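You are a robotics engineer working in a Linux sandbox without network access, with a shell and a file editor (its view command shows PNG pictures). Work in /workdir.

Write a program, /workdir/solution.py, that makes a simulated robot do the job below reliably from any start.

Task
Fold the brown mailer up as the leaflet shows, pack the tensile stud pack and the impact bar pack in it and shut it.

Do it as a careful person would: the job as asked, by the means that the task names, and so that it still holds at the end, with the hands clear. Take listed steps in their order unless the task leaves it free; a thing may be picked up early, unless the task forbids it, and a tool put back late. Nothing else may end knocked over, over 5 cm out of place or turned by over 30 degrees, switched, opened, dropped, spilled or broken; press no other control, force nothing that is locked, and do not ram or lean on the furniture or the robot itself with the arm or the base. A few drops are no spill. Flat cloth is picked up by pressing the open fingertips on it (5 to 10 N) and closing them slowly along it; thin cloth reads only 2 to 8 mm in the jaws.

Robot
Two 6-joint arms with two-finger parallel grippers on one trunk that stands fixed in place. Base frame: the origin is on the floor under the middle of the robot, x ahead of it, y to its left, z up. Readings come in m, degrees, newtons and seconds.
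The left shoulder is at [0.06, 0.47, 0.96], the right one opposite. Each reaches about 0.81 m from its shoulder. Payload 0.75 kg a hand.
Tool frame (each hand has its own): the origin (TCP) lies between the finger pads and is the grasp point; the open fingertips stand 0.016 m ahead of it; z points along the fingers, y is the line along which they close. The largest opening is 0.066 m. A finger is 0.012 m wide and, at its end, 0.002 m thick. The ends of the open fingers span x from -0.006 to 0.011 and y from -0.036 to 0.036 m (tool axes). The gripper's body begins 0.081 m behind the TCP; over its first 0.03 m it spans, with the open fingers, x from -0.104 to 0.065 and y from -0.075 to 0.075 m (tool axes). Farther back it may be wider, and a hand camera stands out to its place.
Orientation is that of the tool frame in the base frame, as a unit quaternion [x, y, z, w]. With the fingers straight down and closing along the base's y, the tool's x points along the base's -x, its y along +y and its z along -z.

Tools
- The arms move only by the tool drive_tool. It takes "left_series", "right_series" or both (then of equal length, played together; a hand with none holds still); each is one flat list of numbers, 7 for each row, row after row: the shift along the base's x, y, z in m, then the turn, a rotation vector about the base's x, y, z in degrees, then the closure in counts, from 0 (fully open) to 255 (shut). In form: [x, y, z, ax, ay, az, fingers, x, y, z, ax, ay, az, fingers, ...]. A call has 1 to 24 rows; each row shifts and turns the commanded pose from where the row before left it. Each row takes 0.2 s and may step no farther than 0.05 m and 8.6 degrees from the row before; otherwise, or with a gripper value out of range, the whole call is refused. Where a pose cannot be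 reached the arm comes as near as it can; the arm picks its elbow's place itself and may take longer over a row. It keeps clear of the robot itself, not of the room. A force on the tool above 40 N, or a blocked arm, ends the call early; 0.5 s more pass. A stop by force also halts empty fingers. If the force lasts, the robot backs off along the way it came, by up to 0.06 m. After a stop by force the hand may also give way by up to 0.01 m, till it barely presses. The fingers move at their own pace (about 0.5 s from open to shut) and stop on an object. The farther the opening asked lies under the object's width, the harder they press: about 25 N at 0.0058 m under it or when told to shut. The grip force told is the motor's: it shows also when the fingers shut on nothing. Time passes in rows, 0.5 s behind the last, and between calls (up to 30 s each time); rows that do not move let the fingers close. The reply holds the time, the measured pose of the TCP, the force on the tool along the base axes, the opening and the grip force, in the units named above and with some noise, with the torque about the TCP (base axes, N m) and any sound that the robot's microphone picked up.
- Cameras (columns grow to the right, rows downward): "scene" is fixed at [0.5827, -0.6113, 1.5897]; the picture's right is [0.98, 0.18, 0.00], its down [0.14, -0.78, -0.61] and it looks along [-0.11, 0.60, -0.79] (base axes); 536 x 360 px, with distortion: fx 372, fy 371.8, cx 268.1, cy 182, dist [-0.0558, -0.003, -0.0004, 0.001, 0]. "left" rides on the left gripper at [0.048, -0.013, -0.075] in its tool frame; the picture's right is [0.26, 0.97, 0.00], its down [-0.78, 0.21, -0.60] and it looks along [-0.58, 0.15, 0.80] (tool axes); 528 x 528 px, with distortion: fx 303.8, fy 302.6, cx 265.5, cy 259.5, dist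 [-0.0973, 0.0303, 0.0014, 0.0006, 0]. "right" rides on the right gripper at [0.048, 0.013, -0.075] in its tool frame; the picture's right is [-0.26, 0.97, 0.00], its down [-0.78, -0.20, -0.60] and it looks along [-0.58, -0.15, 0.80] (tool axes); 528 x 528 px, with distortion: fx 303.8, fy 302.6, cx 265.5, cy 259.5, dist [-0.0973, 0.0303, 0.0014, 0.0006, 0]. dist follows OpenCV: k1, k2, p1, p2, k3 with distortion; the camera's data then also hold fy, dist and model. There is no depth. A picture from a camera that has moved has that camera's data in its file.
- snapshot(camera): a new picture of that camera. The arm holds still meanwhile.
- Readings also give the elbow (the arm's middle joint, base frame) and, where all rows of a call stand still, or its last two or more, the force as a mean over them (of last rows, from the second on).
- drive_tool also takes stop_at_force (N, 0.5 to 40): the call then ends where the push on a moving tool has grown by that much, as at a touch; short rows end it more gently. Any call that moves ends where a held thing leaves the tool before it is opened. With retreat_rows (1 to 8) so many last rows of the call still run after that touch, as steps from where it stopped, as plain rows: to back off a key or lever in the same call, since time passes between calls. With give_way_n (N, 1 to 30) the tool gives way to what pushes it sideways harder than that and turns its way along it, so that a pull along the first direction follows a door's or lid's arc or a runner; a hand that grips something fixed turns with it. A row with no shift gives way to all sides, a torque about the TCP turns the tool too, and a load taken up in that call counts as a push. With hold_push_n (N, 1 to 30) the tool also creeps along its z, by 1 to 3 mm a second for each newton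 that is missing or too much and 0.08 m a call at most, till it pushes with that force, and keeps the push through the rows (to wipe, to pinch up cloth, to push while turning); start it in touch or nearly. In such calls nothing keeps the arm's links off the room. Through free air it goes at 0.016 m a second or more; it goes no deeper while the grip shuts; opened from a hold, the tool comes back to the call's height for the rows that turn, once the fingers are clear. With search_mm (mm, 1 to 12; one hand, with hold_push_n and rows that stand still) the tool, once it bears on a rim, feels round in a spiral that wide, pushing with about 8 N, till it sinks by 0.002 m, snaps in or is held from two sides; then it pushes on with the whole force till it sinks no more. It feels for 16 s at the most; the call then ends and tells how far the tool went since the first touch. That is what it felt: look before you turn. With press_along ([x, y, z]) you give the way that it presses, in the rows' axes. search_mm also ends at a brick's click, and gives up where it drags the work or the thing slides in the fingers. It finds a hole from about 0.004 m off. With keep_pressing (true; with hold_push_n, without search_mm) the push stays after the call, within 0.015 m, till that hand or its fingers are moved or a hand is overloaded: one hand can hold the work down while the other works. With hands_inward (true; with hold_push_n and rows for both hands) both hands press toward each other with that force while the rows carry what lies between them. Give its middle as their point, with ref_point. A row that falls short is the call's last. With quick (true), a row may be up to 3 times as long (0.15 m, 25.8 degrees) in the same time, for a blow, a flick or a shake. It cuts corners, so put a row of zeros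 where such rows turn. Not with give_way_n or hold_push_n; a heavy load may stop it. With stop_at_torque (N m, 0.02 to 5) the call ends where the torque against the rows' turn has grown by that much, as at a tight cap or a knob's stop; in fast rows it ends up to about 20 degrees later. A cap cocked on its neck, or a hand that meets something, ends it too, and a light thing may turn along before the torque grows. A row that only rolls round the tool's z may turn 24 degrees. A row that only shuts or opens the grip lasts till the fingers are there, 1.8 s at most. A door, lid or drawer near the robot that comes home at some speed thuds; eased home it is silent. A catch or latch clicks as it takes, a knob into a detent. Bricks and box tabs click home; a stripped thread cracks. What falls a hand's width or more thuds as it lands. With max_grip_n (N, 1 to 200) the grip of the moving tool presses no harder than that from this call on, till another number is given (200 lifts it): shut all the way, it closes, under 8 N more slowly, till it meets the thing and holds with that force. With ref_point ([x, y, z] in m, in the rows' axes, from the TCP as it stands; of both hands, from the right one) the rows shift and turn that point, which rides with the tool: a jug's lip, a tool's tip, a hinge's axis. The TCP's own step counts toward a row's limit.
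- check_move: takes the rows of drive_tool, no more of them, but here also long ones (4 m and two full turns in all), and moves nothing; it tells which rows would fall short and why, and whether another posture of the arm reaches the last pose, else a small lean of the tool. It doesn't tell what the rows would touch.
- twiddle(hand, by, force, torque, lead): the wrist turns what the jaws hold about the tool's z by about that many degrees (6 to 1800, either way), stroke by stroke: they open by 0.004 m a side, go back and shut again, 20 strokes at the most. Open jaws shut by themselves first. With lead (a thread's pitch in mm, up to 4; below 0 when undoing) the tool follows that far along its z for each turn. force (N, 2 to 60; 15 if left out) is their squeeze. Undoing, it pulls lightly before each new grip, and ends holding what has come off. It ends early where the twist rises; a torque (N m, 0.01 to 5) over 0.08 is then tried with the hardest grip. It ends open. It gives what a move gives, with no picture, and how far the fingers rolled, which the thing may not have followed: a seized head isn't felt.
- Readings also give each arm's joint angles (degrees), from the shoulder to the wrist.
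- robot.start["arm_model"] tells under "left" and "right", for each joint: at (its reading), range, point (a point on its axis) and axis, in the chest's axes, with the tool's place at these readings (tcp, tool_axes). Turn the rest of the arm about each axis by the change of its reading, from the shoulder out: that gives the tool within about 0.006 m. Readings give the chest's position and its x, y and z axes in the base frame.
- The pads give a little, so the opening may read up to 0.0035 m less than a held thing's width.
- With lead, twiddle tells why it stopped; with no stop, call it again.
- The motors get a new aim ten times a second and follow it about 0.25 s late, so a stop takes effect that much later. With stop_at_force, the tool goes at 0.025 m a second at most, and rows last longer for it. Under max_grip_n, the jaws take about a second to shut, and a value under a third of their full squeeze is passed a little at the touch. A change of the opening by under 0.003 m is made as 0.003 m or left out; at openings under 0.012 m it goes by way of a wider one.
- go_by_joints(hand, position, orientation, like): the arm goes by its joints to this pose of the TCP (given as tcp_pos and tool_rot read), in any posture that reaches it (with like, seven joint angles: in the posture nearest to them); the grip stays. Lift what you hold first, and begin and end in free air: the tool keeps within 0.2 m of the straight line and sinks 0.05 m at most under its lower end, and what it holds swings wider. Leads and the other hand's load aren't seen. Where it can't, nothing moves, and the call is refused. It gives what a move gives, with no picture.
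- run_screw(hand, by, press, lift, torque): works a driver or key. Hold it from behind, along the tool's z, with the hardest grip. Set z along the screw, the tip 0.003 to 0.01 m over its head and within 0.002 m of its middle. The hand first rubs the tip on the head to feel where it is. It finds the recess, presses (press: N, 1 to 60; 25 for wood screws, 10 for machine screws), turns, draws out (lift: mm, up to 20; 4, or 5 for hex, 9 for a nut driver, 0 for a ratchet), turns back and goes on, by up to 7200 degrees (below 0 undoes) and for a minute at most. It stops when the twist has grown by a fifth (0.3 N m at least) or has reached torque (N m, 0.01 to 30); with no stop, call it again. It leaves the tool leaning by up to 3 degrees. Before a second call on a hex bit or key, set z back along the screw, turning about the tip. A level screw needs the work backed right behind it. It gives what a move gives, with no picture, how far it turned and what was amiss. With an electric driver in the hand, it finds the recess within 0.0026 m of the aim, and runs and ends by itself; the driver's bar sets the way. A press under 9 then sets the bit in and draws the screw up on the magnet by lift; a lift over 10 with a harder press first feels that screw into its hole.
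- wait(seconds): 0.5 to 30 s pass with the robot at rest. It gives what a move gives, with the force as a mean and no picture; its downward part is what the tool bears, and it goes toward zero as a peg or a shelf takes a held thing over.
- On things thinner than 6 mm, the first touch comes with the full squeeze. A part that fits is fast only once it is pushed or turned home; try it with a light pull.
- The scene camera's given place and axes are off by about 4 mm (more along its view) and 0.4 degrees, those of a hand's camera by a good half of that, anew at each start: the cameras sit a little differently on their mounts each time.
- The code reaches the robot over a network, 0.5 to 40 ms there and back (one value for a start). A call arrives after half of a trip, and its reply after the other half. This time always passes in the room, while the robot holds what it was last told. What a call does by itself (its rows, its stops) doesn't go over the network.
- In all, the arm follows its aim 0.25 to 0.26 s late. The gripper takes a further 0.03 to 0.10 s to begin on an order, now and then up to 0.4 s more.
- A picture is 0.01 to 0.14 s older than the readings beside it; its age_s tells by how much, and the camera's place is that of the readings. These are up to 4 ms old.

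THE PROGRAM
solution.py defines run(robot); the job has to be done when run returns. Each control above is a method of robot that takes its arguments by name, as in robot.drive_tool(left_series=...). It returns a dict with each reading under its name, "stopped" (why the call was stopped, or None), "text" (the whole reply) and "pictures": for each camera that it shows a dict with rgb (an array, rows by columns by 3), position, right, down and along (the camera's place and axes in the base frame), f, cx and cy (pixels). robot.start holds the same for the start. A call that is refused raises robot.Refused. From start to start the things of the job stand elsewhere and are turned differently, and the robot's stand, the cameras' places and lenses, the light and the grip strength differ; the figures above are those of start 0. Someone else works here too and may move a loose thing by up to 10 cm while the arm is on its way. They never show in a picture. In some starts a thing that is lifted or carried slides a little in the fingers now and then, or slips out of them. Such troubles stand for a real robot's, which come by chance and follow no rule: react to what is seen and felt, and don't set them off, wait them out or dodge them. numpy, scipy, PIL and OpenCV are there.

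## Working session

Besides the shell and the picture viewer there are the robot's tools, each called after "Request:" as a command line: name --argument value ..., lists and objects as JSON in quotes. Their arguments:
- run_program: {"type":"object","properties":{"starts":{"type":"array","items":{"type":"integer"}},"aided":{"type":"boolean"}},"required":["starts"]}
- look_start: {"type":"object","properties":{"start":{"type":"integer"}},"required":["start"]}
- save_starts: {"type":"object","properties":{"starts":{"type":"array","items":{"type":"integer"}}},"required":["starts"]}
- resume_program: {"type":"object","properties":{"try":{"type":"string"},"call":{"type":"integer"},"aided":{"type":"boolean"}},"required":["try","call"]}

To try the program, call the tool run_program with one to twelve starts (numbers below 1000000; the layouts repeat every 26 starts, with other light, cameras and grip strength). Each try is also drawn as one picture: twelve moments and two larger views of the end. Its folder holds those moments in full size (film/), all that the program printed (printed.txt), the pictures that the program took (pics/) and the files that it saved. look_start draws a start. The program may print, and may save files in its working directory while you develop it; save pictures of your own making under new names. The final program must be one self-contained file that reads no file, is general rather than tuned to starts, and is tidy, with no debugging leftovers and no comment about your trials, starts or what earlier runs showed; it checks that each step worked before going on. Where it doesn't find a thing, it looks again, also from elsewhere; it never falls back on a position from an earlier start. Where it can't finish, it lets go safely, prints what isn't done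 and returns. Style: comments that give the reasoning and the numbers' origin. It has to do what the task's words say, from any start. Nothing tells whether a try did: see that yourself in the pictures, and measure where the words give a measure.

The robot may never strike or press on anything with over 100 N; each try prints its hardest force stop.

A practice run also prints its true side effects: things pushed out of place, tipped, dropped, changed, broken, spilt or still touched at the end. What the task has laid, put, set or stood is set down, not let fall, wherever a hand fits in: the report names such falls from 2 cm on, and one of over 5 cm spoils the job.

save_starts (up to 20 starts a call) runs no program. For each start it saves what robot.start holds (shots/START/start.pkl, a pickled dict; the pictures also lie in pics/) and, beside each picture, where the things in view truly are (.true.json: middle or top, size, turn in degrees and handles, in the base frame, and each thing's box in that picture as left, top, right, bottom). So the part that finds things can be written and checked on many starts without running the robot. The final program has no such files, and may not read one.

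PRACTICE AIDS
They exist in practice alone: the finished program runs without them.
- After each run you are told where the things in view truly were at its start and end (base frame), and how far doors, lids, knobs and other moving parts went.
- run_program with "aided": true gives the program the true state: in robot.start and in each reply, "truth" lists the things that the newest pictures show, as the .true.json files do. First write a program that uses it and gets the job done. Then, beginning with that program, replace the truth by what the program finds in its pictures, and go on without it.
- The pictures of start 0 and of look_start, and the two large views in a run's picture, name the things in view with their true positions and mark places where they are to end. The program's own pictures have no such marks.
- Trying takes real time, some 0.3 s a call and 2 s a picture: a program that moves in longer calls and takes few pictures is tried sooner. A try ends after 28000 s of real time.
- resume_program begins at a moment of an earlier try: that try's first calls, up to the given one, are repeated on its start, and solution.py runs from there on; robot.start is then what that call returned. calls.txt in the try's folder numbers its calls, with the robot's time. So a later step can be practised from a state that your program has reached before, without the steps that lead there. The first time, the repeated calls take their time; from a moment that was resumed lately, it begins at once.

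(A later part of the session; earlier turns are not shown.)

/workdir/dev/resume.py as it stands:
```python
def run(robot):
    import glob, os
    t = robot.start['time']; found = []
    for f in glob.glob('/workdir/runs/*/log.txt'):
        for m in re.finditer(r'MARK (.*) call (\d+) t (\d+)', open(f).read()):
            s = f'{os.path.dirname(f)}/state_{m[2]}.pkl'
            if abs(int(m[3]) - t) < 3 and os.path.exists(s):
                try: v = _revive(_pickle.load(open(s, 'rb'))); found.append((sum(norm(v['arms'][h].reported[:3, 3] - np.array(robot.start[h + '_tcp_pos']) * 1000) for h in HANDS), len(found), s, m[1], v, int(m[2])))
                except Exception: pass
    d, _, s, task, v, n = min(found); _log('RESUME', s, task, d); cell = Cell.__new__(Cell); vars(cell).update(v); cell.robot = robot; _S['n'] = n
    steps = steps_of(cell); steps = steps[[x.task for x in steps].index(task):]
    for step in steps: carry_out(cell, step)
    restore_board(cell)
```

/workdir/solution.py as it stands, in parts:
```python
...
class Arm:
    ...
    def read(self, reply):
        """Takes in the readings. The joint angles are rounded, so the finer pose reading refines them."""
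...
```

```bash
cd /workdir && sed -n 425,680p src/f_folding.py; sed -n 1,95p src/i_closing.py
```

```text
    pushes = [at(angle, touch=(name,)) for angle in (*np.linspace(start + 12, 146, 8), 152)]
    for push in pushes[1:3]:  # a finger's flank on the ear's upper edge would jam it and turn the whole mailer
        flank = hand_gaps(push.T, 0, card_points(IDENTITY, cell.angles_with(push.angles), (name,)))[0]
        push.cost += (outside(flank, 0) / 1.3) ** 2
    return [at(start, 14 + .3 * max(-start, 0), back=back) for back in (60, 25, 0)] + pushes


def open_ears(cell, side):
    return [name for name in side.ears if cell.angles[name] < 75]


def fold_ears(cell, side):
    hand, ears = Hand(cell, side.hand), open_ears(cell, side)
    ahead, stations = copy.copy(cell), []
    for name in ears:
        stations += Hand(ahead, side.hand).plan(ear_way(ahead, side, name), avoid=())
        ahead.angles = ahead.angles_with({name: 90})
    hold_down(hand.other, [(-side.sign * x, 0, (x - 30) / 30) for x in (30, 50, 70)], hand.room_for(stations), 12)
    for name in ears:
        route = hand.plan(ear_way(cell, side, name))
        hand.arrive(route[:3])
        hand.follow(route[3:-3], 60)
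        hand.trace(route[-3:], 4, 40)
        cell.wait(20)
        cell.angles[name] = 88
        hand.follow(route[-2:-7:-1], 70, loaded=False)
        hand.leave()
        if name == ears[-1]:
            hand.other.leave()
        look(cell, {PANELS[name].parent: (60, 94), name: (-20, 110, 3)}, [hand.name] if cell.holder else HANDS)


# ----------------------------------------------------------------------------------------------------------------------
# Leaflet, steps 4 and 5: a side's outer wall goes up, and its inner wall is rolled over the ears till the tabs click
# ----------------------------------------------------------------------------------------------------------------------

class DoubleWall:
    """The ways for one side. Its state is the angles of its three creases: outer wall, narrow top, inner wall."""

    def __init__(self, side):
        self.side, self.out, self.hinge = side, side.out, side.out * BASE_X
        self.edge = Edge((side.sign * SIDE_END, 0), side.out, (side.sign * TOP_X, 0), 51, 2.2, 9, side.walls)

    def state(self, cell):
        return [cell.angles[name] for name in self.side.walls]

    def on_inner_wall(self, outer, top, inner, along=SIDE_END - INNER_X):
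        crease = arc(self.hinge, WALL_HEIGHT, outer, self.out) + arc(ZERO, INNER_X - TOP_X, outer + top, self.out)
        return arc(crease, along, outer + top + inner, self.out, SKIN)

    def under_edge(self, state, lean, depth):
        """Where the fingertip is when the free edge rests `depth` up the finger."""
        return self.on_inner_wall(*state) - arc(ZERO, depth, max(110 - lean, sum(state)), self.out)

    def at(self, point, lean, opening=0, face=-2, force=ZERO):
        return jaws(point, self.out, lean, opening, face, False, force=force, ignore=self.side.walls + self.side.ears)

    def lift_way(self, outer, top, inner):
        """Shut fingers get under the pried edge and raise the whole side to the vertical."""
        point, out = self.under_edge((outer, top, inner), 35, 15), self.out
        point[2] = max(point[2], 1)
        way = [self.at(point + out * 8 + EZ * 70, 35), self.at(point + out * 8, 35),
               self.at(point, 35, force=-out * 1.5)]
        for angle, lean, depth in ((12, 38, 15), (27, 42, 16), (45, 44, 18), (60, 42, 20), (75, 38, 22), (90, 34, 24)):
            state = angle, top + 8, inner + 8  # the creases give elastically
            way.append(self.at(self.under_edge(state, lean, depth), lean, force=arc(ZERO, 1.4, sum(state) + 90, out)))
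        return way

    def roll_way(self, outer, top, inner):
        """The inner finger's back sets the outer wall against the ears and turns the inner wall over them."""
        out = self.out
        point = self.under_edge((outer, top, inner), 38, 38) + arc(ZERO, 15, outer + top + inner - 90, out)
        way = [self.at(point + arc(ZERO, 70, 62, out), 38), self.at(point, 38)]
        for angle, lean, opening in ((outer + 8, 38, 0), ((outer + 96) / 2, 36, 0), (88, 34, 10)):
            state = min(angle, max(outer + 8, 190 - top - inner)), top + 6, inner + 6
            way.append(self.at(self.under_edge(state, lean, 39), lean, opening,
                               force=arc(ZERO, 2, sum(state) + 113, out)))
        for angle, lean, opening in ((18, 32, 18), (35, 28, 26), (55, 24, 34), (72, 20, 38)):
            state = 92, min(max(angle, top + 6), 106 - inner), inner + 12
            way.append(self.at(self.on_inner_wall(*state, 18), lean, opening,
                               force=arc(ZERO, 4.5, sum(state) + 90 + max(60 - state[1], 0) / 2, out)))
        return way + self.descent()

    def reroll_way(self, outer, *_):
        """A wall that has sprung open is still curled, so the outer finger only has to set it upright."""
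        def behind(angle, gap=0):
            return arc(self.hinge, 50, angle, self.out, SKIN + gap)

        way = [self.at(behind(outer, 7) + arc(ZERO, back, 56, self.out), 38, 54, .5) for back in (70, 0)]
        for angle, lean, opening, force in ((62, 36, 52, 1.5), (76, 28, 46, 2), (91, 20, 36, 3)):
            way.append(self.at(behind(max(angle, outer + 5)), lean, opening, .5,
                               arc(ZERO, force, angle + 90, self.out)))
        return way + self.descent()

    def descent(self):
        """The jaws go down astride the wall, and the inner finger takes the inner wall along."""
        return [self.at(self.out * x + EZ * z, lean, 36, -.1, -EZ * force)
                for x, z, lean, force in ((72, 46, 14, 4), (69, 35, 8, 3), (67, 23, 3, 2), (66, 12, 0, 0))]


def brace_way(side, states):
    """Open fingers lie across the sloping corners of a side's two ears. A state gives the angles of the front and the
    back wall, the height above the corners and the force."""
    choices = [(lean, flip) for lean in (48, 54, 60) for flip in (1, -1)]
    turns = np.array([frame(-side.out * sin(lean) - EZ * cos(lean), EY * flip) for lean, flip in choices])
    tips = [(14.3, 0, 0) if R[2, 0] < 0 else (-7.2, 0, 0) for R in turns]  # the fingers' lower flank

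    def at(front, back, height, force):
        a, b = [arc(side.out * EAR_X + out * BASE_Y, 48.8, angle, out, -44)
                for out, angle in ((-EY, front), (EY, back))]
        slope = np.degrees(np.arctan2((b - a)[2], (b - a)[1]))
        return Waypoint((a + b) / 2 + EZ * height, rot(EX * slope) @ turns, min(OPEN, norm(b - a) - 16), tips,
                        cost=[((lean - 54) / 6) ** 2 for lean, _ in choices], ignore=side.ears, force=-EZ * force)

    return [at(*state) for state in states]


def brace(cell, side):
    """Holds the front and back wall by this side's ears. They have to stand at 85 to 90 degrees, or the inner wall of
    the other side can't pass between them."""
    def walls():
        return vec(cell.angles['front'], cell.angles['back'])

    hand, goal = Hand(cell, side.hand), 87.3
    states = [(*walls(), height, force) for height, force in ((70, 0), (9, 0), (0, 4), (0, 10))]
    route = hand.plan(brace_way(side, states + [(goal, goal, 0, 10)]), rigid=True)
    hand.arrive(route[:2])
    hand.follow(route[2:4], 12, hold=2)
    for _ in range(4):
        look(cell, hands=[hand.other.name], move=False, doubts=dict(front=3., back=3.))
        error = abs(walls() - goal).max()
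        if error < 1.5:
            return
        states = [(*angles, 0, 10) for angles in np.linspace(walls(), goal, int(error / 3) + 2)]
        now, *ahead = [Station(cell, waypoint, route[0].index) for waypoint in brace_way(side, states)]
        seat, wider = inverse(now.pose) @ hand.arm.goal, hand.arm.goal_opening - now.opening
        hand.move(*[Goal(s.pose @ seat, s.force, np.clip(s.opening + wider, 0, OPEN)) for s in ahead], speed=12, hold=3)
        cell.angles.update(front=goal, back=goal)


UPRIGHT_WALLS = dict(back=(70, 94), front=(70, 94))


def clicked(cell):
    return cell.clicks >= 2 * len(cell.latched) + 2  # two tabs a side


def roll_side(cell, side):
    hand, wall, first = Hand(cell, side.hand), DoubleWall(side), not cell.latched
    if not first or cell.angles[side.outer] < 28:
        prying = hand.plan(wall.edge.way(), rigid=True, avoid=())
        later = hand.plan(wall.lift_way(0, 2, 16), avoid=())
        if not first:  # the other side keeps the walls square, so holding the base is enough for the roll too
            later += hand.plan(wall.roll_way(42, 3, 18), avoid=())
        hold_down(hand.other, [(-side.sign * x, 0, x / 30) for x in (0, 25, 50, 65)], hand.room_for(prying + later), 18)

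    def pry_side():
        pry(hand, prying, wall.edge)
        cell.angles.update({side.top: 2, side.inner: 14})
        look(cell, {side.inner: (-2, 34)}, [hand.name])

    def lift_side():
        lifting = hand.plan(wall.lift_way(*wall.state(cell)))
        hand.arrive(lifting[:2])
        hand.follow(lifting[2:])
        cell.angles[side.outer] = 42
        hand.follow(lifting[-2:-6:-1], 60, loaded=False)
        hand.leave(side.out * 30 + EZ * 60)
        look(cell, {side.outer: (0, 60), side.inner: (0, 40)}, [hand.name], focus=('front', 'back') * first)

    repeat_until(lambda: wall.on_inner_wall(*wall.state(cell))[2] > 8, pry_side, 5, 'the side stays flat')
    repeat_until(lambda: cell.angles[side.outer] >= 28, lift_side, 2, 'the outer wall stays flat')
    if first:
        if cell.holder:
            hand.other.leave()
        brace(cell, LEFT if side is RIGHT else RIGHT)
    state = wall.state(cell)
    route = hand.plan((wall.reroll_way if sum(state[1:]) > 70 else wall.roll_way)(*state))
    hand.arrive(route[:2])
    hand.follow(route[2:-5], 35, turn=15)
    hand.follow(route[-5:-4], 25, turn=15)
    if not first:
        attempt(hand.other.leave)  # it stands where the inner wall comes down
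    hand.follow(route[-4:], 25, turn=15)
    cell.angles.update(side.rolled)
    squeeze_side(cell, side, braced=first)


def squeeze_side(cell, side, braced=False):
    """The jaws are astride the double wall, which is 9 mm thick when shut. They squeeze its foot till the tabs reach
    their slots; where that doesn't click, they take hold of it and draw it down."""
    hand = Hand(cell, side.hand)
    cell.holder, hand.arm.point = None, TIP
    if braced:
        attempt(hand.other.to, hand.other.point + EZ * 4, ZERO, speed=20)
    hand.grip(4.5)
    for tries_left in (3, 2, 1, 0):
        hand.grip(15, 2)
        hand.to((*hand.point[:2], 18), speed=30)
        if clicked(cell) or not tries_left:
            break
        hand.grip(8)
        hand.to((*hand.point[:2], 3), speed=15, hold=1)
    hand.to(hand.aim + EZ * 6, opening=34)
    hand.leave((0, 0, 60))
    if braced:
        hand.other.leave((0, 0, 40))
    look(cell, UPRIGHT_WALLS, slack=18, either=(side.rolled, side.sprung))


def press_tabs(cell, side):
    """Presses on the narrow top of a wall that stands but hasn't clicked."""
    hand, turns = Hand(cell, side.hand), turns_within(32)
    cost = (1 + turns[:, 2, 2]) * 60 + turns[:, 1, 0] ** 2 * 2
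    for y, force in ((0, 12), (-30, 15), (30, 15)):
        if clicked(cell):
            break
        top = vec(side.sign * 94, y, WALL_HEIGHT + SKIN)
        route = hand.plan([Waypoint(top, turns, normal=-EZ, back=back, cost=cost, touch=CREASES * (back == 0))
                           for back in (45, 8, 0)], rigid=True)
        hand.arrive(route[:2])
        hand.follow(route[2:], 15)
        hand.to(route[2].point, -EZ * force, hold=3)
        hand.leave((0, 0, 30))
    look(cell, {**UPRIGHT_WALLS, 'lid': (-40, 10)}, either=(side.rolled,) + (side.sprung,) * (not clicked(cell)))


def latch_side(cell, side):
    if cell.angles[side.outer] < 80:
        roll_side(cell, side)
    else:
        hand, wall = Hand(cell, side.hand), DoubleWall(side)
        route = hand.plan([wall.at(side.out * 95 + EZ * z, 0, 38, 0) for z in (95, 60, 13)], rigid=True)
        hand.arrive(route[:2])
        glance(cell, hand.other.name)
        hand.follow(route[2:], 30)
        squeeze_side(cell, side)
    need(cell.angles[side.outer] > 80, 'the side wall has sprung open')
    if not clicked(cell):
        press_tabs(cell, side)
    cell.tab_presses += 1
    # A wall that still stands after three rounds of this is latched, even if a click went unheard.
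    if clicked(cell) or (cell.tab_presses > 2 and cell.angles[side.outer] > 80):
        cell.latched.add(side.hand)
        cell.clicks, cell.tab_presses = 2 * len(cell.latched), 0
        cell.angles.update(dict.fromkeys(side.ears, 90.))


# ----------------------------------------------------------------------------------------------------------------------
# Leaflet, steps 6 and 7: the wings and the tuck flap go in, and the lid is shut
# ----------------------------------------------------------------------------------------------------------------------

def wing_way(cell, side, lid):
    """A hand takes a wing, sets the lid upright by it, bends it in and leads it down inside the side wall."""
    wing = cell.angles[side.wing]
    grasps = [((side.sign * (87 + out), LID_Y + up), (-side.sign * sin(g), -cos(g)),
               ((g - 12) / 15) ** 2 + ((out - 32) / 5) ** 2)
              for out, up in ((28, 83), (33, 81), (38, 79)) for g in range(0, 50, 5)]
    angles = ((lid, wing), ((lid - 2) / 2, wing), (-2, wing), (-2, 15), (-2, 30), (-1, 45), (0, 60), (0, 75), (2, 93),
              (14, 93), (26, 92), (38, 91), (48, 91))
    states = [({'lid': a, **dict.fromkeys(WINGS, b)}, None) for a, b in angles]
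    away = (0, ZERO), (28, ZERO), (32, side.out * 35 + EZ * 10), (32, side.out * 45 + EZ * 60)
    return pinch_way(cell, side.wing, grasps, states, away)


def lid_way(cell, x, height, angles, force=3):
    """Shut fingers push the lid through these angles, `height` from its crease."""
    def at(angle, gap=0, **options):
        point, normal = outer_face(cell.angles_with({'lid': angle}), 'lid', x, LID_Y + height, gap)
        return Waypoint(point, normal=normal, angles={'lid': angle}, force=normal * force * (gap == 0),
                        cost=(1 - ANY_TURN[:, :, 2] @ normal) * 6, **options)

    return [at(angles[0], 12, back=50), at(angles[0], 12)] + [at(angle, touch=('lid', 'tuck')) for angle in angles]


def set_lid(hand, route, first, springs_to):
    """Pushes the lid down along the route from its station `first` on, lets the crease set, and backs off."""
    hand.follow(route[first:], 40, hold=2)
    hand.cell.wait(25)
    hand.cell.angles['lid'] = springs_to
    hand.follow(route[-2:0:-1], loaded=False)
    hand.leave()


def fold_wings(cell):
    """The wings spring back, so both go in together, and one is still held while the lid is pushed down on them."""
    def let_go(hand, side):
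        hand.release()
        clear = hand.aim - hand.R[:, 2] * 30
        hand.move(*[hand.pose_at(clear + side.out * out + EZ * up) for out, up in ((0, 0), (35, 10), (45, 70))],
                  speed=60, free=True)

    look(cell)
    left, right = Hand(cell, 'left'), Hand(cell, 'right')
    routes = {'left': left.plan(wing_way(cell, LEFT, cell.angles['lid']), rigid=True, avoid=()),
              'right': right.plan(wing_way(cell, RIGHT, -2), rigid=True, avoid=())}
    close_in(left, routes['left'], 'right')
    left.follow(routes['left'][3:6], 40)
    cell.angles['lid'] = -2
    right.arrive(routes['right'][:3])
    right.pinch()
    cell.move({hand: [Goal(station.pose) for station in route[6:16]] for hand, route in routes.items()}, 40, 25)
    cell.angles.update(dict.fromkeys(WINGS, 90), lid=46)
    cell.wait(10)
    let_go(left, LEFT)
    route = left.plan(lid_way(cell, -10, 75, (47, 54, 61, 68)))
    left.arrive(route[:2])
    left.follow(route[2:3], 25, hold=2)
    let_go(right, RIGHT)
    set_lid(left, route, 3, 52)
    look(cell, {'lid': (-10, 75), 'tuck': (-14, 14), **dict.fromkeys(WINGS, (0, 96, 4))})


def lower_lid(cell):
    hand = Hand(cell, 'left')
    route = hand.plan(lid_way(cell, -10, 75, np.linspace(cell.angles['lid'], 72, 4)))
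    hand.arrive(route[:2])
    glance(cell, 'right')
    set_lid(hand, route, 2, 50)
    look(cell, dict(lid=(20, 75), tuck=(-14, 14)))


def backstop_way():
    """Shut fingers stand behind the back wall; it is their flank that touches its upper edge."""
    turns, height = turns_within(46), 40
    corners, edges = turns @ TIP_CORNERS.T, turns @ FINGER_EDGES.T
    rise = WALL_HEIGHT - height - corners[:, 2]
    ahead = (corners[:, 1] + np.minimum(0, edges[:, 1] * rise / np.maximum(edges[:, 2], .2))).min(1)
    points = vec(-5, BASE_Y + SKIN, height) - np.outer(ahead, EY)
    return [Waypoint(points + offset, turns, cost=((ahead + 10) / 5) ** 2, touch=touch)
            for offset, touch in (((0, 14, 60), ()), ((0, 12, 0), ()), ((0, -2.5, 0), ('back', 'lid')))]


def crease_tuck_way(cell):
    """The right hand takes the tuck flap from the side and bends it square. A low lid is raised for that."""
    lid, tuck = cell.angles['lid'], cell.angles['tuck']
    raised, after = (lid, lid) if lid < 56 else (36, 50)
    grasps = [((67, TUCK_Y + out), (-cos(g), -sin(g)), ((out - 27) / 5) ** 2 + (g / 20) ** 2)
              for out in (23, 27, 31) for g in range(-15, 36, 5)]
    angles = [*np.linspace((lid, tuck), (raised, 92), 7), ((raised + min(lid, 50)) / 2, 74), (after, 56)]
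    away = (0, ZERO), (28, ZERO), (45, EZ * 10), (45, vec(0, -10, 60))
    return pinch_way(cell, 'tuck', grasps, [(dict(lid=a, tuck=b), None) for a, b in angles], away, opening=22)
```

```bash
cd /workdir && cat mk.sh && sh mk.sh probe && python -c "import ast;ast.parse(open('solution.py').read())" && wc -l solution.py && diff -r old/src10 src
```

```text
# sh mk.sh [probe|resume]
cd /workdir; cat src/*.py > solution.py
[ -n "$1" ] && cat dev/probe.py >> solution.py
[ "$1" = resume ] && cat dev/resume.py >> solution.py
python -m py_compile solution.py; wc -l solution.py
3570 solution.py
3570 solution.py
diff -r old/src10/e_looking.py src/e_looking.py
160c160
<     if board.edges_seen < 40:
---
>     if board.edges_seen < 30:
162,164c162,169
<     if share < .5 and search(board, camera, places_near(cell.board, 120, 6, 36, 4), 6, 60) > .45:
<         share = fit(board, [camera], sliding(8), (8, 5, 3, 2))
<     if share > .6 and np.diag(board.covariance)[:2].max() < 1:
---
>     for reach, turn in ((36, 8), (120, 36)):
>         if share < .85:  # a board that has slid along two of its sides still meets about 0.6 of its outline
>             elsewhere = board_model(cell.board)
>             if search(elsewhere, camera, places_near(cell.board, reach, 6, turn, 4), 6, 60) > .4:
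>                 share_there = fit(elsewhere, [camera], sliding(8), (12, 8, 5, 3, 2))
>                 if share_there > share + .1 and elsewhere.edges_seen >= 30:
>                     share, board = share_there, elsewhere
>     if share > .7 and np.diag(board.covariance)[:2].max() < 1:
diff -r old/src10/f_folding.py src/f_folding.py
104,108c104,114
<     if hand.point[2] < -4.6:  # the finger has landed beside the mat, and would push on the mat's edge
<         hand.to(beside + EZ, ZERO, speed=20)
<         hand.to(edge.point + out * 1.5 + EZ, speed=20, hold=1)
<         hand.to(edge.point + out * 1.5 - EZ, -EZ * 3, speed=15, hold=1)
<     hand.to(edge.point * LEVEL + EZ * hand.point[2] - out * 1.5, -out * push - EZ * 3, speed=15, hold=1)
---
>     hindered = hand.point[2] < -4.6  # the finger has landed beside the mat, and would push on the mat's edge
>     for _ in range(3):
>         if hindered:  # it glides just over the mat and comes down next to the card
>             glide = EZ * (max(hand.point[2], -SKIN) + 1)
>             hand.to(hand.point * LEVEL + glide, ZERO, speed=20)
>             hand.to(edge.point * LEVEL + out * 1.5 + glide, speed=20, hold=1)
>             hand.to(edge.point + out * 1.5 - EZ, -EZ * 3, speed=15, hold=1)
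>         hand.to(edge.point * LEVEL + EZ * hand.point[2] - out * 1.5, -out * push - EZ * 3, speed=15, hold=1)
>         hindered = (hand.point - edge.point) @ out > 3.5  # in some postures the push wedges the tip on the mat
>         if not hindered:
>             break
306,307c312,313
< def front_edge(x, top=51):
<     return Edge((x, -FRONT_END), -EY, (0, -BASE_Y), top, 3.4, 10, ('front',), insist=top < 45)
---
> def front_edge(x, top=51, push=10):
>     return Edge((x, -FRONT_END), -EY, (0, -BASE_Y), top, 3.4, push, ('front',), insist=top < 45)
374a381
>     pushes = iter((10, 12, 14))
377c384
<         pry(hand, plan.route, front_edge(plan.x, top))
---
>         pry(hand, plan.route, front_edge(plan.x, top, next(pushes)))
```

Request:
run_program --starts '[178,179,180,181,182,183,184,185,186,187,188,189]'

```text
start 178: the program ran to its end; ended at 1585 s after 792 calls; force stops 0; side effects: none; picture: runs/113_start178/film.png
truly, at the start (base frame, m): brown mailer middle [0.355, 0.045, 0.741], turned -29.0 degrees; tensile stud pack middle [0.683, -0.151, 0.756], turned -78.0 degrees; brown mailer inside top [0.357, 0.049, 0.743], turned -29.0 degrees; impact bar pack middle [0.589, -0.17, 0.756], turned -78.0 degrees; brown mailer back wall middle [0.399, 0.125, 0.741], turned to -0.0 degrees (shut 90.0, open 0.0); brown mailer lid middle [0.443, 0.203, 0.741], turned to -0.0 degrees (shut 90.0, open 0.0); brown mailer left back ear middle [0.292, 0.183, 0.741], turned to 0.0 degrees (shut 90.0, open 0.0); brown mailer left lid wing middle [0.349, 0.257, 0.741], turned to 0.0 degrees (shut 90.0, open 0.0); brown mailer right back ear middle [0.505, 0.064, 0.741], turned to 0.0 degrees (shut 90.0, open 0.0); brown mailer right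 lid wing middle [0.538, 0.151, 0.741], turned to 0.0 degrees (shut 90.0, open 0.0); brown mailer left outer wall middle [0.243, 0.108, 0.741], turned to 0.0 degrees (shut 90.0, open 0.0); brown mailer tuck flap middle [0.485, 0.278, 0.741], turned to -0.0 degrees (shut 90.0, open 0.0); brown mailer left wall top middle [0.214, 0.124, 0.741], turned to 0.0 degrees (shut 90.0, open 0.0); brown mailer right outer wall middle [0.466, -0.017, 0.741], turned to 0.0 degrees (shut 90.0, open 0.0); brown mailer left inner wall middle [0.186, 0.14, 0.741], turned to 0.0 degrees (shut 90.0, open 0.0); brown mailer front wall middle [0.31, -0.034, 0.741], turned to 0.0 degrees (shut 90.0, open 0.0)
truly, at the end (base frame, m): brown mailer left wall top middle [0.367, 0.163, 0.801], turned to 80.5 degrees (shut 90.0, open 0.0); brown mailer left outer wall middle [0.366, 0.166, 0.771], turned to 89.6 degrees (shut 90.0, open 0.0); brown mailer left lid wing middle [0.367, 0.155, 0.776], turned to 89.0 degrees (shut 90.0, open 0.0); brown mailer left inner wall middle [0.367, 0.159, 0.773], turned to 98.7 degrees (shut 90.0, open 0.0); brown mailer lid middle [0.38, 0.069, 0.798], turned to 90.9 degrees (shut 90.0, open 0.0); brown mailer front wall middle [0.318, 0.06, 0.771], turned to 89.1 degrees (shut 90.0, open 0.0); brown mailer tuck flap middle [0.321, 0.061, 0.77], turned to 88.6 degrees (shut 90.0, open 0.0); brown mailer back wall middle [0.44, 0.077, 0.771], turned to 91.3 degrees (shut 90.0, open 0.0); brown mailer right wall top middle [0.392, -0.026, 0.801], turned to 80.4 degrees (shut 90.0, open 0.0); brown mailer right outer wall middle [0.393, -0.029, 0.771], turned to 89.6 degrees (shut 90.0, open 0.0); brown mailer right inner wall middle [0.392, -0.022, 0.773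], turned to 98.8 degrees (shut 90.0, open 0.0); dispatch board middle [0.636, -0.161, 0.744], turned -78.0 degrees
truly, parts that move: brown mailer back wall turns from 90 (shut) to 0 (open) degrees: -0 at the start, -0 to 146.6 on the way, 91.3 at the end; brown mailer lid turns from 90 (shut) to 0 (open) degrees: -0 at the start, -39.2 to 90.9 on the way, 90.9 at the end; brown mailer left back ear turns from 90 (shut) to 0 (open) degrees: 0 at the start, -27.9 to 152.7 on the way, 89.6 at the end; brown mailer left lid wing turns from 90 (shut) to 0 (open) degrees: 0 at the start, 0 to 93.2 on the way, 89 at the end; brown mailer right back ear turns from 90 (shut) to 0 (open) degrees: 0 at the start, -27.9 to 149.2 on the way, 89.6 at the end; brown mailer right lid wing turns from 90 (shut) to 0 (open) degrees: 0 at the start, 0 to 91.9 on the way, 88.9 at the end; brown mailer left outer wall turns from 90 (shut) to 0 (open) degrees: 0 at the start, 0 to 90.5 on the way, 89.6 at the end; brown mailer tuck flap turns from 90 (shut) to 0 (open) degrees: -0 at the start, -0 to 116.2 on the way, 88.6 at the end
The mailer is folded, packed and shut.

start 179: the program ran to its end; ended at 1453 s after 735 calls; force stops 0; side effects: none; picture: runs/113_start179/film.png
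truly, at the start (base frame, m): brown mailer middle [0.328, 0.038, 0.741], turned -22.0 degrees; tensile stud pack middle [0.58, -0.146, 0.756], turned 63.0 degrees; brown mailer inside top [0.33, 0.042, 0.743], turned -22.0 degrees; impact bar pack middle [0.666, -0.189, 0.756], turned 63.0 degrees; brown mailer back wall middle [0.363, 0.123, 0.741], turned to -0.0 degrees (shut 90.0, open 0.0); brown mailer left back ear middle [0.249, 0.168, 0.741], turned to 0.0 degrees (shut 90.0, open 0.0); brown mailer left outer wall middle [0.21, 0.087, 0.741], turned to 0.0 degrees (shut 90.0, open 0.0); brown mailer lid middle [0.397, 0.205, 0.741], turned to -0.0 degrees (shut 90.0, open 0.0); brown mailer right back ear middle [0.476, 0.075, 0.741], turned to 0.0 degrees (shut 90.0, open 0.0); brown mailer front wall middle [0.294, -0.046, 0.741], turned to 0.0 degrees (shut 90.0, open 0.0); brown mailer right outer wall middle [0.447, -0.01, 0.741], turned to 0.0 degrees (shut 90.0, open 0.0); brown mailer left wall top middle [0.18, 0.099, 0.741], turned to 0.0 degrees (shut 90.0, open 0.0); brown mailer left lid wing middle [0.297, 0.248, 0.741], turned to 0.0 degrees (shut 90.0, open 0.0); brown mailer right wall top middle [0.477, -0.023, 0.741], turned to 0.0 degrees (shut 90.0, open 0.0); brown mailer right lid wing middle [0.498, 0.165, 0.741], turned to 0.0 degrees (shut 90.0, open 0.0); brown mailer left front ear middle [0.181, 0.002, 0.741], turned to -0.0 degrees (shut 90.0, open 0.0)
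truly, at the end (base frame, m): brown mailer left wall top middle [0.366, 0.164, 0.801], turned to 80.6 degrees (shut 90.0, open 0.0); brown mailer left outer wall middle [0.365, 0.167, 0.771], turned to 89.6 degrees (shut 90.0, open 0.0); brown mailer left lid wing middle [0.366, 0.156, 0.776], turned to 89.0 degrees (shut 90.0, open 0.0); brown mailer left inner wall middle [0.366, 0.16, 0.773], turned to 98.7 degrees (shut 90.0, open 0.0); brown mailer lid middle [0.375, 0.069, 0.798], turned to 90.9 degrees (shut 90.0, open 0.0); brown mailer front wall middle [0.313, 0.063, 0.771], turned to 89.1 degrees (shut 90.0, open 0.0); brown mailer tuck flap middle [0.316, 0.064, 0.77], turned to 88.7 degrees (shut 90.0, open 0.0); brown mailer back wall middle [0.435, 0.075, 0.771], turned to 91.3 degrees (shut 90.0, open 0.0); brown mailer right wall top middle [0.384, -0.025, 0.801], turned to 80.3 degrees (shut 90.0, open 0.0); brown mailer right outer wall middle [0.384, -0.029, 0.771], turned to 89.6 degrees (shut 90.0, open 0.0); brown mailer right inner wall middle [0.384, -0.022, 0.773], turned to 99.0 degrees (shut 90.0, open 0.0); mailer leaflet middle [0.65, 0.433, 0.873], turned -33.0 degrees; dispatch board middle [0.624, -0.167, 0.744], turned 63.0 degrees
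truly, parts that move: brown mailer back wall turns from 90 (shut) to 0 (open) degrees: -0 at the start, -0 to 146.4 on the way, 91.3 at the end; brown mailer left back ear turns from 90 (shut) to 0 (open) degrees: 0 at the start, -27.9 to 152 on the way, 89.6 at the end; brown mailer left outer wall turns from 90 (shut) to 0 (open) degrees: 0 at the start, 0 to 90.2 on the way, 89.6 at the end; brown mailer lid turns from 90 (shut) to 0 (open) degrees: -0 at the start, -38.2 to 90.9 on the way, 90.9 at the end; brown mailer right back ear turns from 90 (shut) to 0 (open) degrees: 0 at the start, -27.9 to 150.5 on the way, 89.6 at the end; brown mailer front wall turns from 90 (shut) to 0 (open) degrees: 0 at the start, 0 to 143.3 on the way, 89.1 at the end; brown mailer right outer wall turns from 90 (shut) to 0 (open) degrees: 0 at the start, 0 to 90.4 on the way, 89.6 at the end; brown mailer left wall top turns from 90 (shut) to 0 (open) degrees: 0 at the start, -0.1 to 98.2 on the way, 80.6 at the end
The mailer is folded, packed and shut.

start 180: the program ran to its end; ended at 1744 s after 872 calls; force stops 0; side effects: none; picture: runs/113_start180/film.png
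truly, at the start (base frame, m): brown mailer middle [0.301, 0.231, 0.741], turned -28.0 degrees; tensile stud pack middle [0.555, 0.028, 0.756], turned -26.0 degrees; brown mailer inside top [0.303, 0.234, 0.743], turned -28.0 degrees; impact bar pack middle [0.512, -0.058, 0.756], turned -26.0 degrees; brown mailer lid middle [0.386, 0.39, 0.741], turned to -0.0 degrees (shut 90.0, open 0.0); brown mailer back wall middle [0.344, 0.311, 0.741], turned to -0.0 degrees (shut 90.0, open 0.0); brown mailer right lid wing middle [0.483, 0.34, 0.741], turned to 0.0 degrees (shut 90.0, open 0.0); brown mailer tuck flap middle [0.426, 0.466, 0.741], turned to -0.0 degrees (shut 90.0, open 0.0); brown mailer right back ear middle [0.451, 0.253, 0.741], turned to 0.0 degrees (shut 90.0, open 0.0); brown mailer left lid wing middle [0.291, 0.442, 0.741], turned to 0.0 degrees (shut 90.0, open 0.0); brown mailer right front ear middle [0.367, 0.094, 0.741], turned to -0.0 degrees (shut 90.0, open 0.0); brown mailer left back ear middle [0.235, 0.367, 0.741], turned to 0.0 degrees (shut 90.0, open 0.0); dispatch board middle [0.534, -0.015, 0.744], turned -26.0 degrees; brown mailer right outer wall middle [0.414, 0.171, 0.741], turned to 0.0 degrees (shut 90.0, open 0.0); brown mailer right wall top middle [0.443, 0.155, 0.741], turned to 0.0 degrees (shut 90.0, open 0.0); brown mailer left outer wall middle [0.188, 0.291, 0.741], turned to 0.0 degrees (shut 90.0, open 0.0)
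truly, at the end (base frame, m): brown mailer left wall top middle [0.344, 0.139, 0.801], turned to 80.4 degrees (shut 90.0, open 0.0); brown mailer left outer wall middle [0.344, 0.143, 0.771], turned to 89.6 degrees (shut 90.0, open 0.0); brown mailer left lid wing middle [0.345, 0.132, 0.776], turned to 89.0 degrees (shut 90.0, open 0.0); brown mailer left inner wall middle [0.345, 0.136, 0.773], turned to 98.8 degrees (shut 90.0, open 0.0); brown mailer right wall top middle [0.372, -0.049, 0.801], turned to 80.3 degrees (shut 90.0, open 0.0); brown mailer lid middle [0.358, 0.045, 0.798], turned to 90.9 degrees (shut 90.0, open 0.0); brown mailer right outer wall middle [0.372, -0.052, 0.771], turned to 89.6 degrees (shut 90.0, open 0.0); brown mailer right inner wall middle [0.371, -0.045, 0.773], turned to 98.9 degrees (shut 90.0, open 0.0); brown mailer right lid wing middle [0.371, -0.041, 0.776], turned to 89.0 degrees (shut 90.0, open 0.0); brown mailer back wall middle [0.418, 0.054, 0.771], turned to 91.3 degrees (shut 90.0, open 0.0); brown mailer front wall middle [0.297, 0.036, 0.771], turned to 89.1 degrees (shut 90.0, open 0.0); dispatch board middle [0.553, -0.033, 0.744], turned -33.0 degrees
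truly, parts that move: brown mailer lid turns from 90 (shut) to 0 (open) degrees: -0 at the start, -39.2 to 90.9 on the way, 90.9 at the end; brown mailer back wall turns from 90 (shut) to 0 (open) degrees: -0 at the start, -0 to 146.5 on the way, 91.3 at the end; brown mailer right lid wing turns from 90 (shut) to 0 (open) degrees: 0 at the start, 0 to 92.4 on the way, 89 at the end; brown mailer tuck flap turns from 90 (shut) to 0 (open) degrees: -0 at the start, -0 to 125.4 on the way, 88.6 at the end; brown mailer right back ear turns from 90 (shut) to 0 (open) degrees: 0 at the start, -27.5 to 149.9 on the way, 89.6 at the end; brown mailer left lid wing turns from 90 (shut) to 0 (open) degrees: 0 at the start, -22.8 to 92.6 on the way, 89 at the end; brown mailer right front ear turns from 90 (shut) to 0 (open) degrees: -0 at the start, -18.2 to 153 on the way, 89.5 at the end; brown mailer left back ear turns from 90 (shut) to 0 (open) degrees: 0 at the start, -27.5 to 155.1 on the way, 89.6 at the end
The mailer is folded, packed and shut.

start 181: the program ran to its end; ended at 1568 s after 824 calls; force stops 0; side effects: none; picture: runs/113_start181/film.png
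truly, at the start (base frame, m): brown mailer middle [0.38, 0.102, 0.741], turned -56.0 degrees; tensile stud pack middle [0.572, -0.138, 0.756], turned 135.0 degrees; brown mailer inside top [0.383, 0.104, 0.743], turned -56.0 degrees; impact bar pack middle [0.64, -0.07, 0.756], turned 135.0 degrees; brown mailer left outer wall middle [0.309, 0.208, 0.741], turned to 0.0 degrees (shut 90.0, open 0.0); brown mailer left front ear middle [0.237, 0.154, 0.741], turned to -0.0 degrees (shut 90.0, open 0.0); brown mailer left wall top middle [0.29, 0.236, 0.741], turned to 0.0 degrees (shut 90.0, open 0.0); brown mailer front wall middle [0.304, 0.051, 0.741], turned to 0.0 degrees (shut 90.0, open 0.0); brown mailer left back ear middle [0.386, 0.254, 0.741], turned to 0.0 degrees (shut 90.0, open 0.0); brown mailer left inner wall middle [0.272, 0.262, 0.741], turned to 0.0 degrees (shut 90.0, open 0.0); brown mailer back wall middle [0.456, 0.153, 0.741], turned to -0.0 degrees (shut 90.0, open 0.0); brown mailer right outer wall middle [0.451, -0.004, 0.741], turned to 0.0 degrees (shut 90.0, open 0.0); brown mailer left lid wing middle [0.47, 0.294, 0.741], turned to 0.0 degrees (shut 90.0, open 0.0); brown mailer right front ear middle [0.373, -0.05, 0.741], turned to -0.0 degrees (shut 90.0, open 0.0); brown mailer lid middle [0.53, 0.203, 0.741], turned to -0.0 degrees (shut 90.0, open 0.0); brown mailer right back ear middle [0.522, 0.051, 0.741], turned to 0.0 degrees (shut 90.0, open 0.0)
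truly, at the end (base frame, m): brown mailer middle [0.387, 0.049, 0.741], turned -87.0 degrees; tensile stud pack middle [0.422, 0.051, 0.751], turned -85.0 degrees; brown mailer inside top [0.391, 0.049, 0.743], turned -87.0 degrees; impact bar pack middle [0.642, -0.069, 0.756], turned 136.0 degrees; brown mailer left lid wing middle [0.465, 0.162, 0.858], turned to 1.2 degrees (shut 90.0, open 0.0); brown mailer right lid wing middle [0.478, -0.055, 0.858], turned to 0.4 degrees (shut 90.0, open 0.0); brown mailer right wall top middle [0.392, -0.046, 0.801], turned to 80.6 degrees (shut 90.0, open 0.0); brown mailer left wall top middle [0.382, 0.144, 0.801], turned to 80.1 degrees (shut 90.0, open 0.0); brown mailer tuck flap middle [0.503, 0.055, 0.936], turned to -0.4 degrees (shut 90.0, open 0.0); brown mailer right outer wall middle [0.393, -0.05, 0.771], turned to 89.6 degrees (shut 90.0, open 0.0); brown mailer right front ear middle [0.358, -0.048, 0.77], turned to 89.5 degrees (shut 90.0, open 0.0); brown mailer right inner wall middle [0.392, -0.043, 0.773], turned to 98.6 degrees (shut 90.0, open 0.0); brown mailer left outer wall middle [0.382, 0.147, 0.771], turned to 89.6 degrees (shut 90.0, open 0.0); brown mailer right back ear middle [0.427, -0.044, 0.77], turned to 89.5 degrees (shut 90.0, open 0.0); brown mailer left inner wall middle [0.382, 0.14, 0.773], turned to 99.1 degrees (shut 90.0, open 0.0); brown mailer left back ear middle [0.416, 0.146, 0.77], turned to 89.5 degrees (shut 90.0, open 0.0)
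truly, parts that move: brown mailer left outer wall turns from 90 (shut) to 0 (open) degrees: 0 at the start, 0 to 90.5 on the way, 89.6 at the end; brown mailer left front ear turns from 90 (shut) to 0 (open) degrees: -0 at the start, -26 to 155.6 on the way, 89.5 at the end; brown mailer left wall top turns from 90 (shut) to 0 (open) degrees: 0 at the start, 0 to 98.2 on the way, 80.1 at the end; brown mailer front wall turns from 90 (shut) to 0 (open) degrees: 0 at the start, 0 to 146 on the way, 89.2 at the end; brown mailer left back ear turns from 90 (shut) to 0 (open) degrees: 0 at the start, -27.9 to 153.6 on the way, 89.5 at the end; brown mailer left inner wall turns from 90 (shut) to 0 (open) degrees: 0 at the start, 0 to 107.6 on the way, 99.1 at the end; brown mailer back wall turns from 90 (shut) to 0 (open) degrees: -0 at the start, -0 to 147 on the way, 89.2 at the end; brown mailer right outer wall turns from 90 (shut) to 0 (open) degrees: 0 at the start, 0 to 90.4 on the way, 89.6 at the end
Stopped: the right arm cannot reach there. Not done: pack the impact bar pack; fold the wings in; tuck the flap in; shut the lid.

start 182: the program ran to its end; ended at 1526 s after 786 calls; force stops 0; side effects: none; picture: runs/113_start182/film.png
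truly, at the start (base frame, m): brown mailer middle [0.348, 0.115, 0.741], turned -66.0 degrees; tensile stud pack middle [0.628, -0.234, 0.756], turned 173.0 degrees; brown mailer inside top [0.351, 0.117, 0.743], turned -66.0 degrees; impact bar pack middle [0.639, -0.139, 0.756], turned 173.0 degrees; brown mailer left outer wall middle [0.296, 0.232, 0.741], turned to 0.0 degrees (shut 90.0, open 0.0); brown mailer front wall middle [0.265, 0.079, 0.741], turned to 0.0 degrees (shut 90.0, open 0.0); brown mailer back wall middle [0.431, 0.152, 0.741], turned to -0.0 degrees (shut 90.0, open 0.0); brown mailer left front ear middle [0.216, 0.191, 0.741], turned to -0.0 degrees (shut 90.0, open 0.0); brown mailer left wall top middle [0.283, 0.262, 0.741], turned to 0.0 degrees (shut 90.0, open 0.0); brown mailer left back ear middle [0.38, 0.263, 0.741], turned to 0.0 degrees (shut 90.0, open 0.0); brown mailer left inner wall middle [0.27, 0.292, 0.741], turned to 0.0 degrees (shut 90.0, open 0.0); brown mailer right outer wall middle [0.399, -0.002, 0.741], turned to 0.0 degrees (shut 90.0, open 0.0); brown mailer right front ear middle [0.315, -0.033, 0.741], turned to -0.0 degrees (shut 90.0, open 0.0); brown mailer right back ear middle [0.479, 0.04, 0.741], turned to 0.0 degrees (shut 90.0, open 0.0); brown mailer lid middle [0.513, 0.188, 0.741], turned to -0.0 degrees (shut 90.0, open 0.0); brown mailer left lid wing middle [0.47, 0.288, 0.741], turned to 0.0 degrees (shut 90.0, open 0.0)
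truly, at the end (base frame, m): brown mailer left wall top middle [0.369, 0.132, 0.801], turned to 80.2 degrees (shut 90.0, open 0.0); brown mailer left outer wall middle [0.369, 0.135, 0.771], turned to 89.6 degrees (shut 90.0, open 0.0); brown mailer left lid wing middle [0.37, 0.124, 0.776], turned to 89.0 degrees (shut 90.0, open 0.0); brown mailer left inner wall middle [0.37, 0.128, 0.773], turned to 99.0 degrees (shut 90.0, open 0.0); brown mailer right wall top middle [0.395, -0.057, 0.801], turned to 80.5 degrees (shut 90.0, open 0.0); brown mailer lid middle [0.382, 0.038, 0.798], turned to 90.9 degrees (shut 90.0, open 0.0); brown mailer right outer wall middle [0.395, -0.06, 0.771], turned to 89.6 degrees (shut 90.0, open 0.0); brown mailer right inner wall middle [0.394, -0.053, 0.773], turned to 98.7 degrees (shut 90.0, open 0.0); brown mailer right lid wing middle [0.393, -0.049, 0.776], turned to 89.0 degrees (shut 90.0, open 0.0); brown mailer front wall middle [0.321, 0.029, 0.771], turned to 89.1 degrees (shut 90.0, open 0.0); brown mailer tuck flap middle [0.324, 0.03, 0.77], turned to 88.7 degrees (shut 90.0, open 0.0); brown mailer back wall middle [0.442, 0.046, 0.771], turned to 91.3 degrees (shut 90.0, open 0.0); dispatch board middle [0.634, -0.187, 0.744], turned 173.0 degrees; mailer leaflet middle [0.716, 0.39, 0.873], turned -34.0 degrees
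truly, parts that move: brown mailer left outer wall turns from 90 (shut) to 0 (open) degrees: 0 at the start, 0 to 90.5 on the way, 89.6 at the end; brown mailer front wall turns from 90 (shut) to 0 (open) degrees: 0 at the start, 0 to 145.4 on the way, 89.1 at the end; brown mailer back wall turns from 90 (shut) to 0 (open) degrees: -0 at the start, -0 to 149.3 on the way, 91.3 at the end; brown mailer left front ear turns from 90 (shut) to 0 (open) degrees: -0 at the start, -24.6 to 159.9 on the way, 89.5 at the end; brown mailer left wall top turns from 90 (shut) to 0 (open) degrees: 0 at the start, 0 to 98.2 on the way, 80.2 at the end; brown mailer left back ear turns from 90 (shut) to 0 (open) degrees: 0 at the start, -38.6 to 154.2 on the way, 89.6 at the end; brown mailer left inner wall turns from 90 (shut) to 0 (open) degrees: 0 at the start, 0 to 109.5 on the way, 99 at the end; brown mailer right outer wall turns from 90 (shut) to 0 (open) degrees: 0 at the start, 0 to 90.4 on the way, 89.6 at the end
The mailer is folded, packed and shut.

start 183: the program ran to its end; ended at 1746 s after 839 calls; force stops 0; side effects: none; picture: runs/113_start183/film.png
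truly, at the start (base frame, m): brown mailer middle [0.301, 0.149, 0.741], turned -55.0 degrees; tensile stud pack middle [0.538, -0.149, 0.756], turned 150.0 degrees; brown mailer inside top [0.304, 0.151, 0.743], turned -55.0 degrees; impact bar pack middle [0.586, -0.066, 0.756], turned 150.0 degrees; brown mailer back wall middle [0.375, 0.202, 0.741], turned to -0.0 degrees (shut 90.0, open 0.0); brown mailer lid middle [0.448, 0.253, 0.741], turned to -0.0 degrees (shut 90.0, open 0.0); brown mailer left lid wing middle [0.386, 0.343, 0.741], turned to 0.0 degrees (shut 90.0, open 0.0); brown mailer left back ear middle [0.303, 0.301, 0.741], turned to 0.0 degrees (shut 90.0, open 0.0); brown mailer tuck flap middle [0.518, 0.303, 0.741], turned to -0.0 degrees (shut 90.0, open 0.0); brown mailer left outer wall middle [0.227, 0.254, 0.741], turned to 0.0 degrees (shut 90.0, open 0.0); brown mailer right lid wing middle [0.512, 0.165, 0.741], turned to 0.0 degrees (shut 90.0, open 0.0); brown mailer left wall top middle [0.208, 0.28, 0.741], turned to 0.0 degrees (shut 90.0, open 0.0); brown mailer right back ear middle [0.444, 0.101, 0.741], turned to 0.0 degrees (shut 90.0, open 0.0); brown mailer left inner wall middle [0.189, 0.307, 0.741], turned to 0.0 degrees (shut 90.0, open 0.0); brown mailer right outer wall middle [0.375, 0.045, 0.741], turned to 0.0 degrees (shut 90.0, open 0.0); brown mailer front wall middle [0.227, 0.097, 0.741], turned to 0.0 degrees (shut 90.0, open 0.0)
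truly, at the end (base frame, m): brown mailer left wall top middle [0.369, 0.161, 0.801], turned to 79.8 degrees (shut 90.0, open 0.0); brown mailer left outer wall middle [0.369, 0.165, 0.771], turned to 89.6 degrees (shut 90.0, open 0.0); brown mailer left lid wing middle [0.369, 0.153, 0.776], turned to 89.0 degrees (shut 90.0, open 0.0); brown mailer left inner wall middle [0.369, 0.157, 0.773], turned to 99.5 degrees (shut 90.0, open 0.0); brown mailer lid middle [0.374, 0.066, 0.798], turned to 90.9 degrees (shut 90.0, open 0.0); brown mailer front wall middle [0.312, 0.063, 0.771], turned to 89.1 degrees (shut 90.0, open 0.0); brown mailer tuck flap middle [0.315, 0.063, 0.77], turned to 88.6 degrees (shut 90.0, open 0.0); brown mailer right wall top middle [0.379, -0.029, 0.801], turned to 80.4 degrees (shut 90.0, open 0.0); brown mailer back wall middle [0.435, 0.069, 0.771], turned to 91.3 degrees (shut 90.0, open 0.0); brown mailer right outer wall middle [0.379, -0.032, 0.771], turned to 89.6 degrees (shut 90.0, open 0.0); brown mailer right inner wall middle [0.378, -0.025, 0.773], turned to 98.9 degrees (shut 90.0, open 0.0); mailer leaflet middle [0.62, 0.477, 0.873], turned -41.0 degrees; dispatch board middle [0.562, -0.108, 0.744], turned 150.0 degrees
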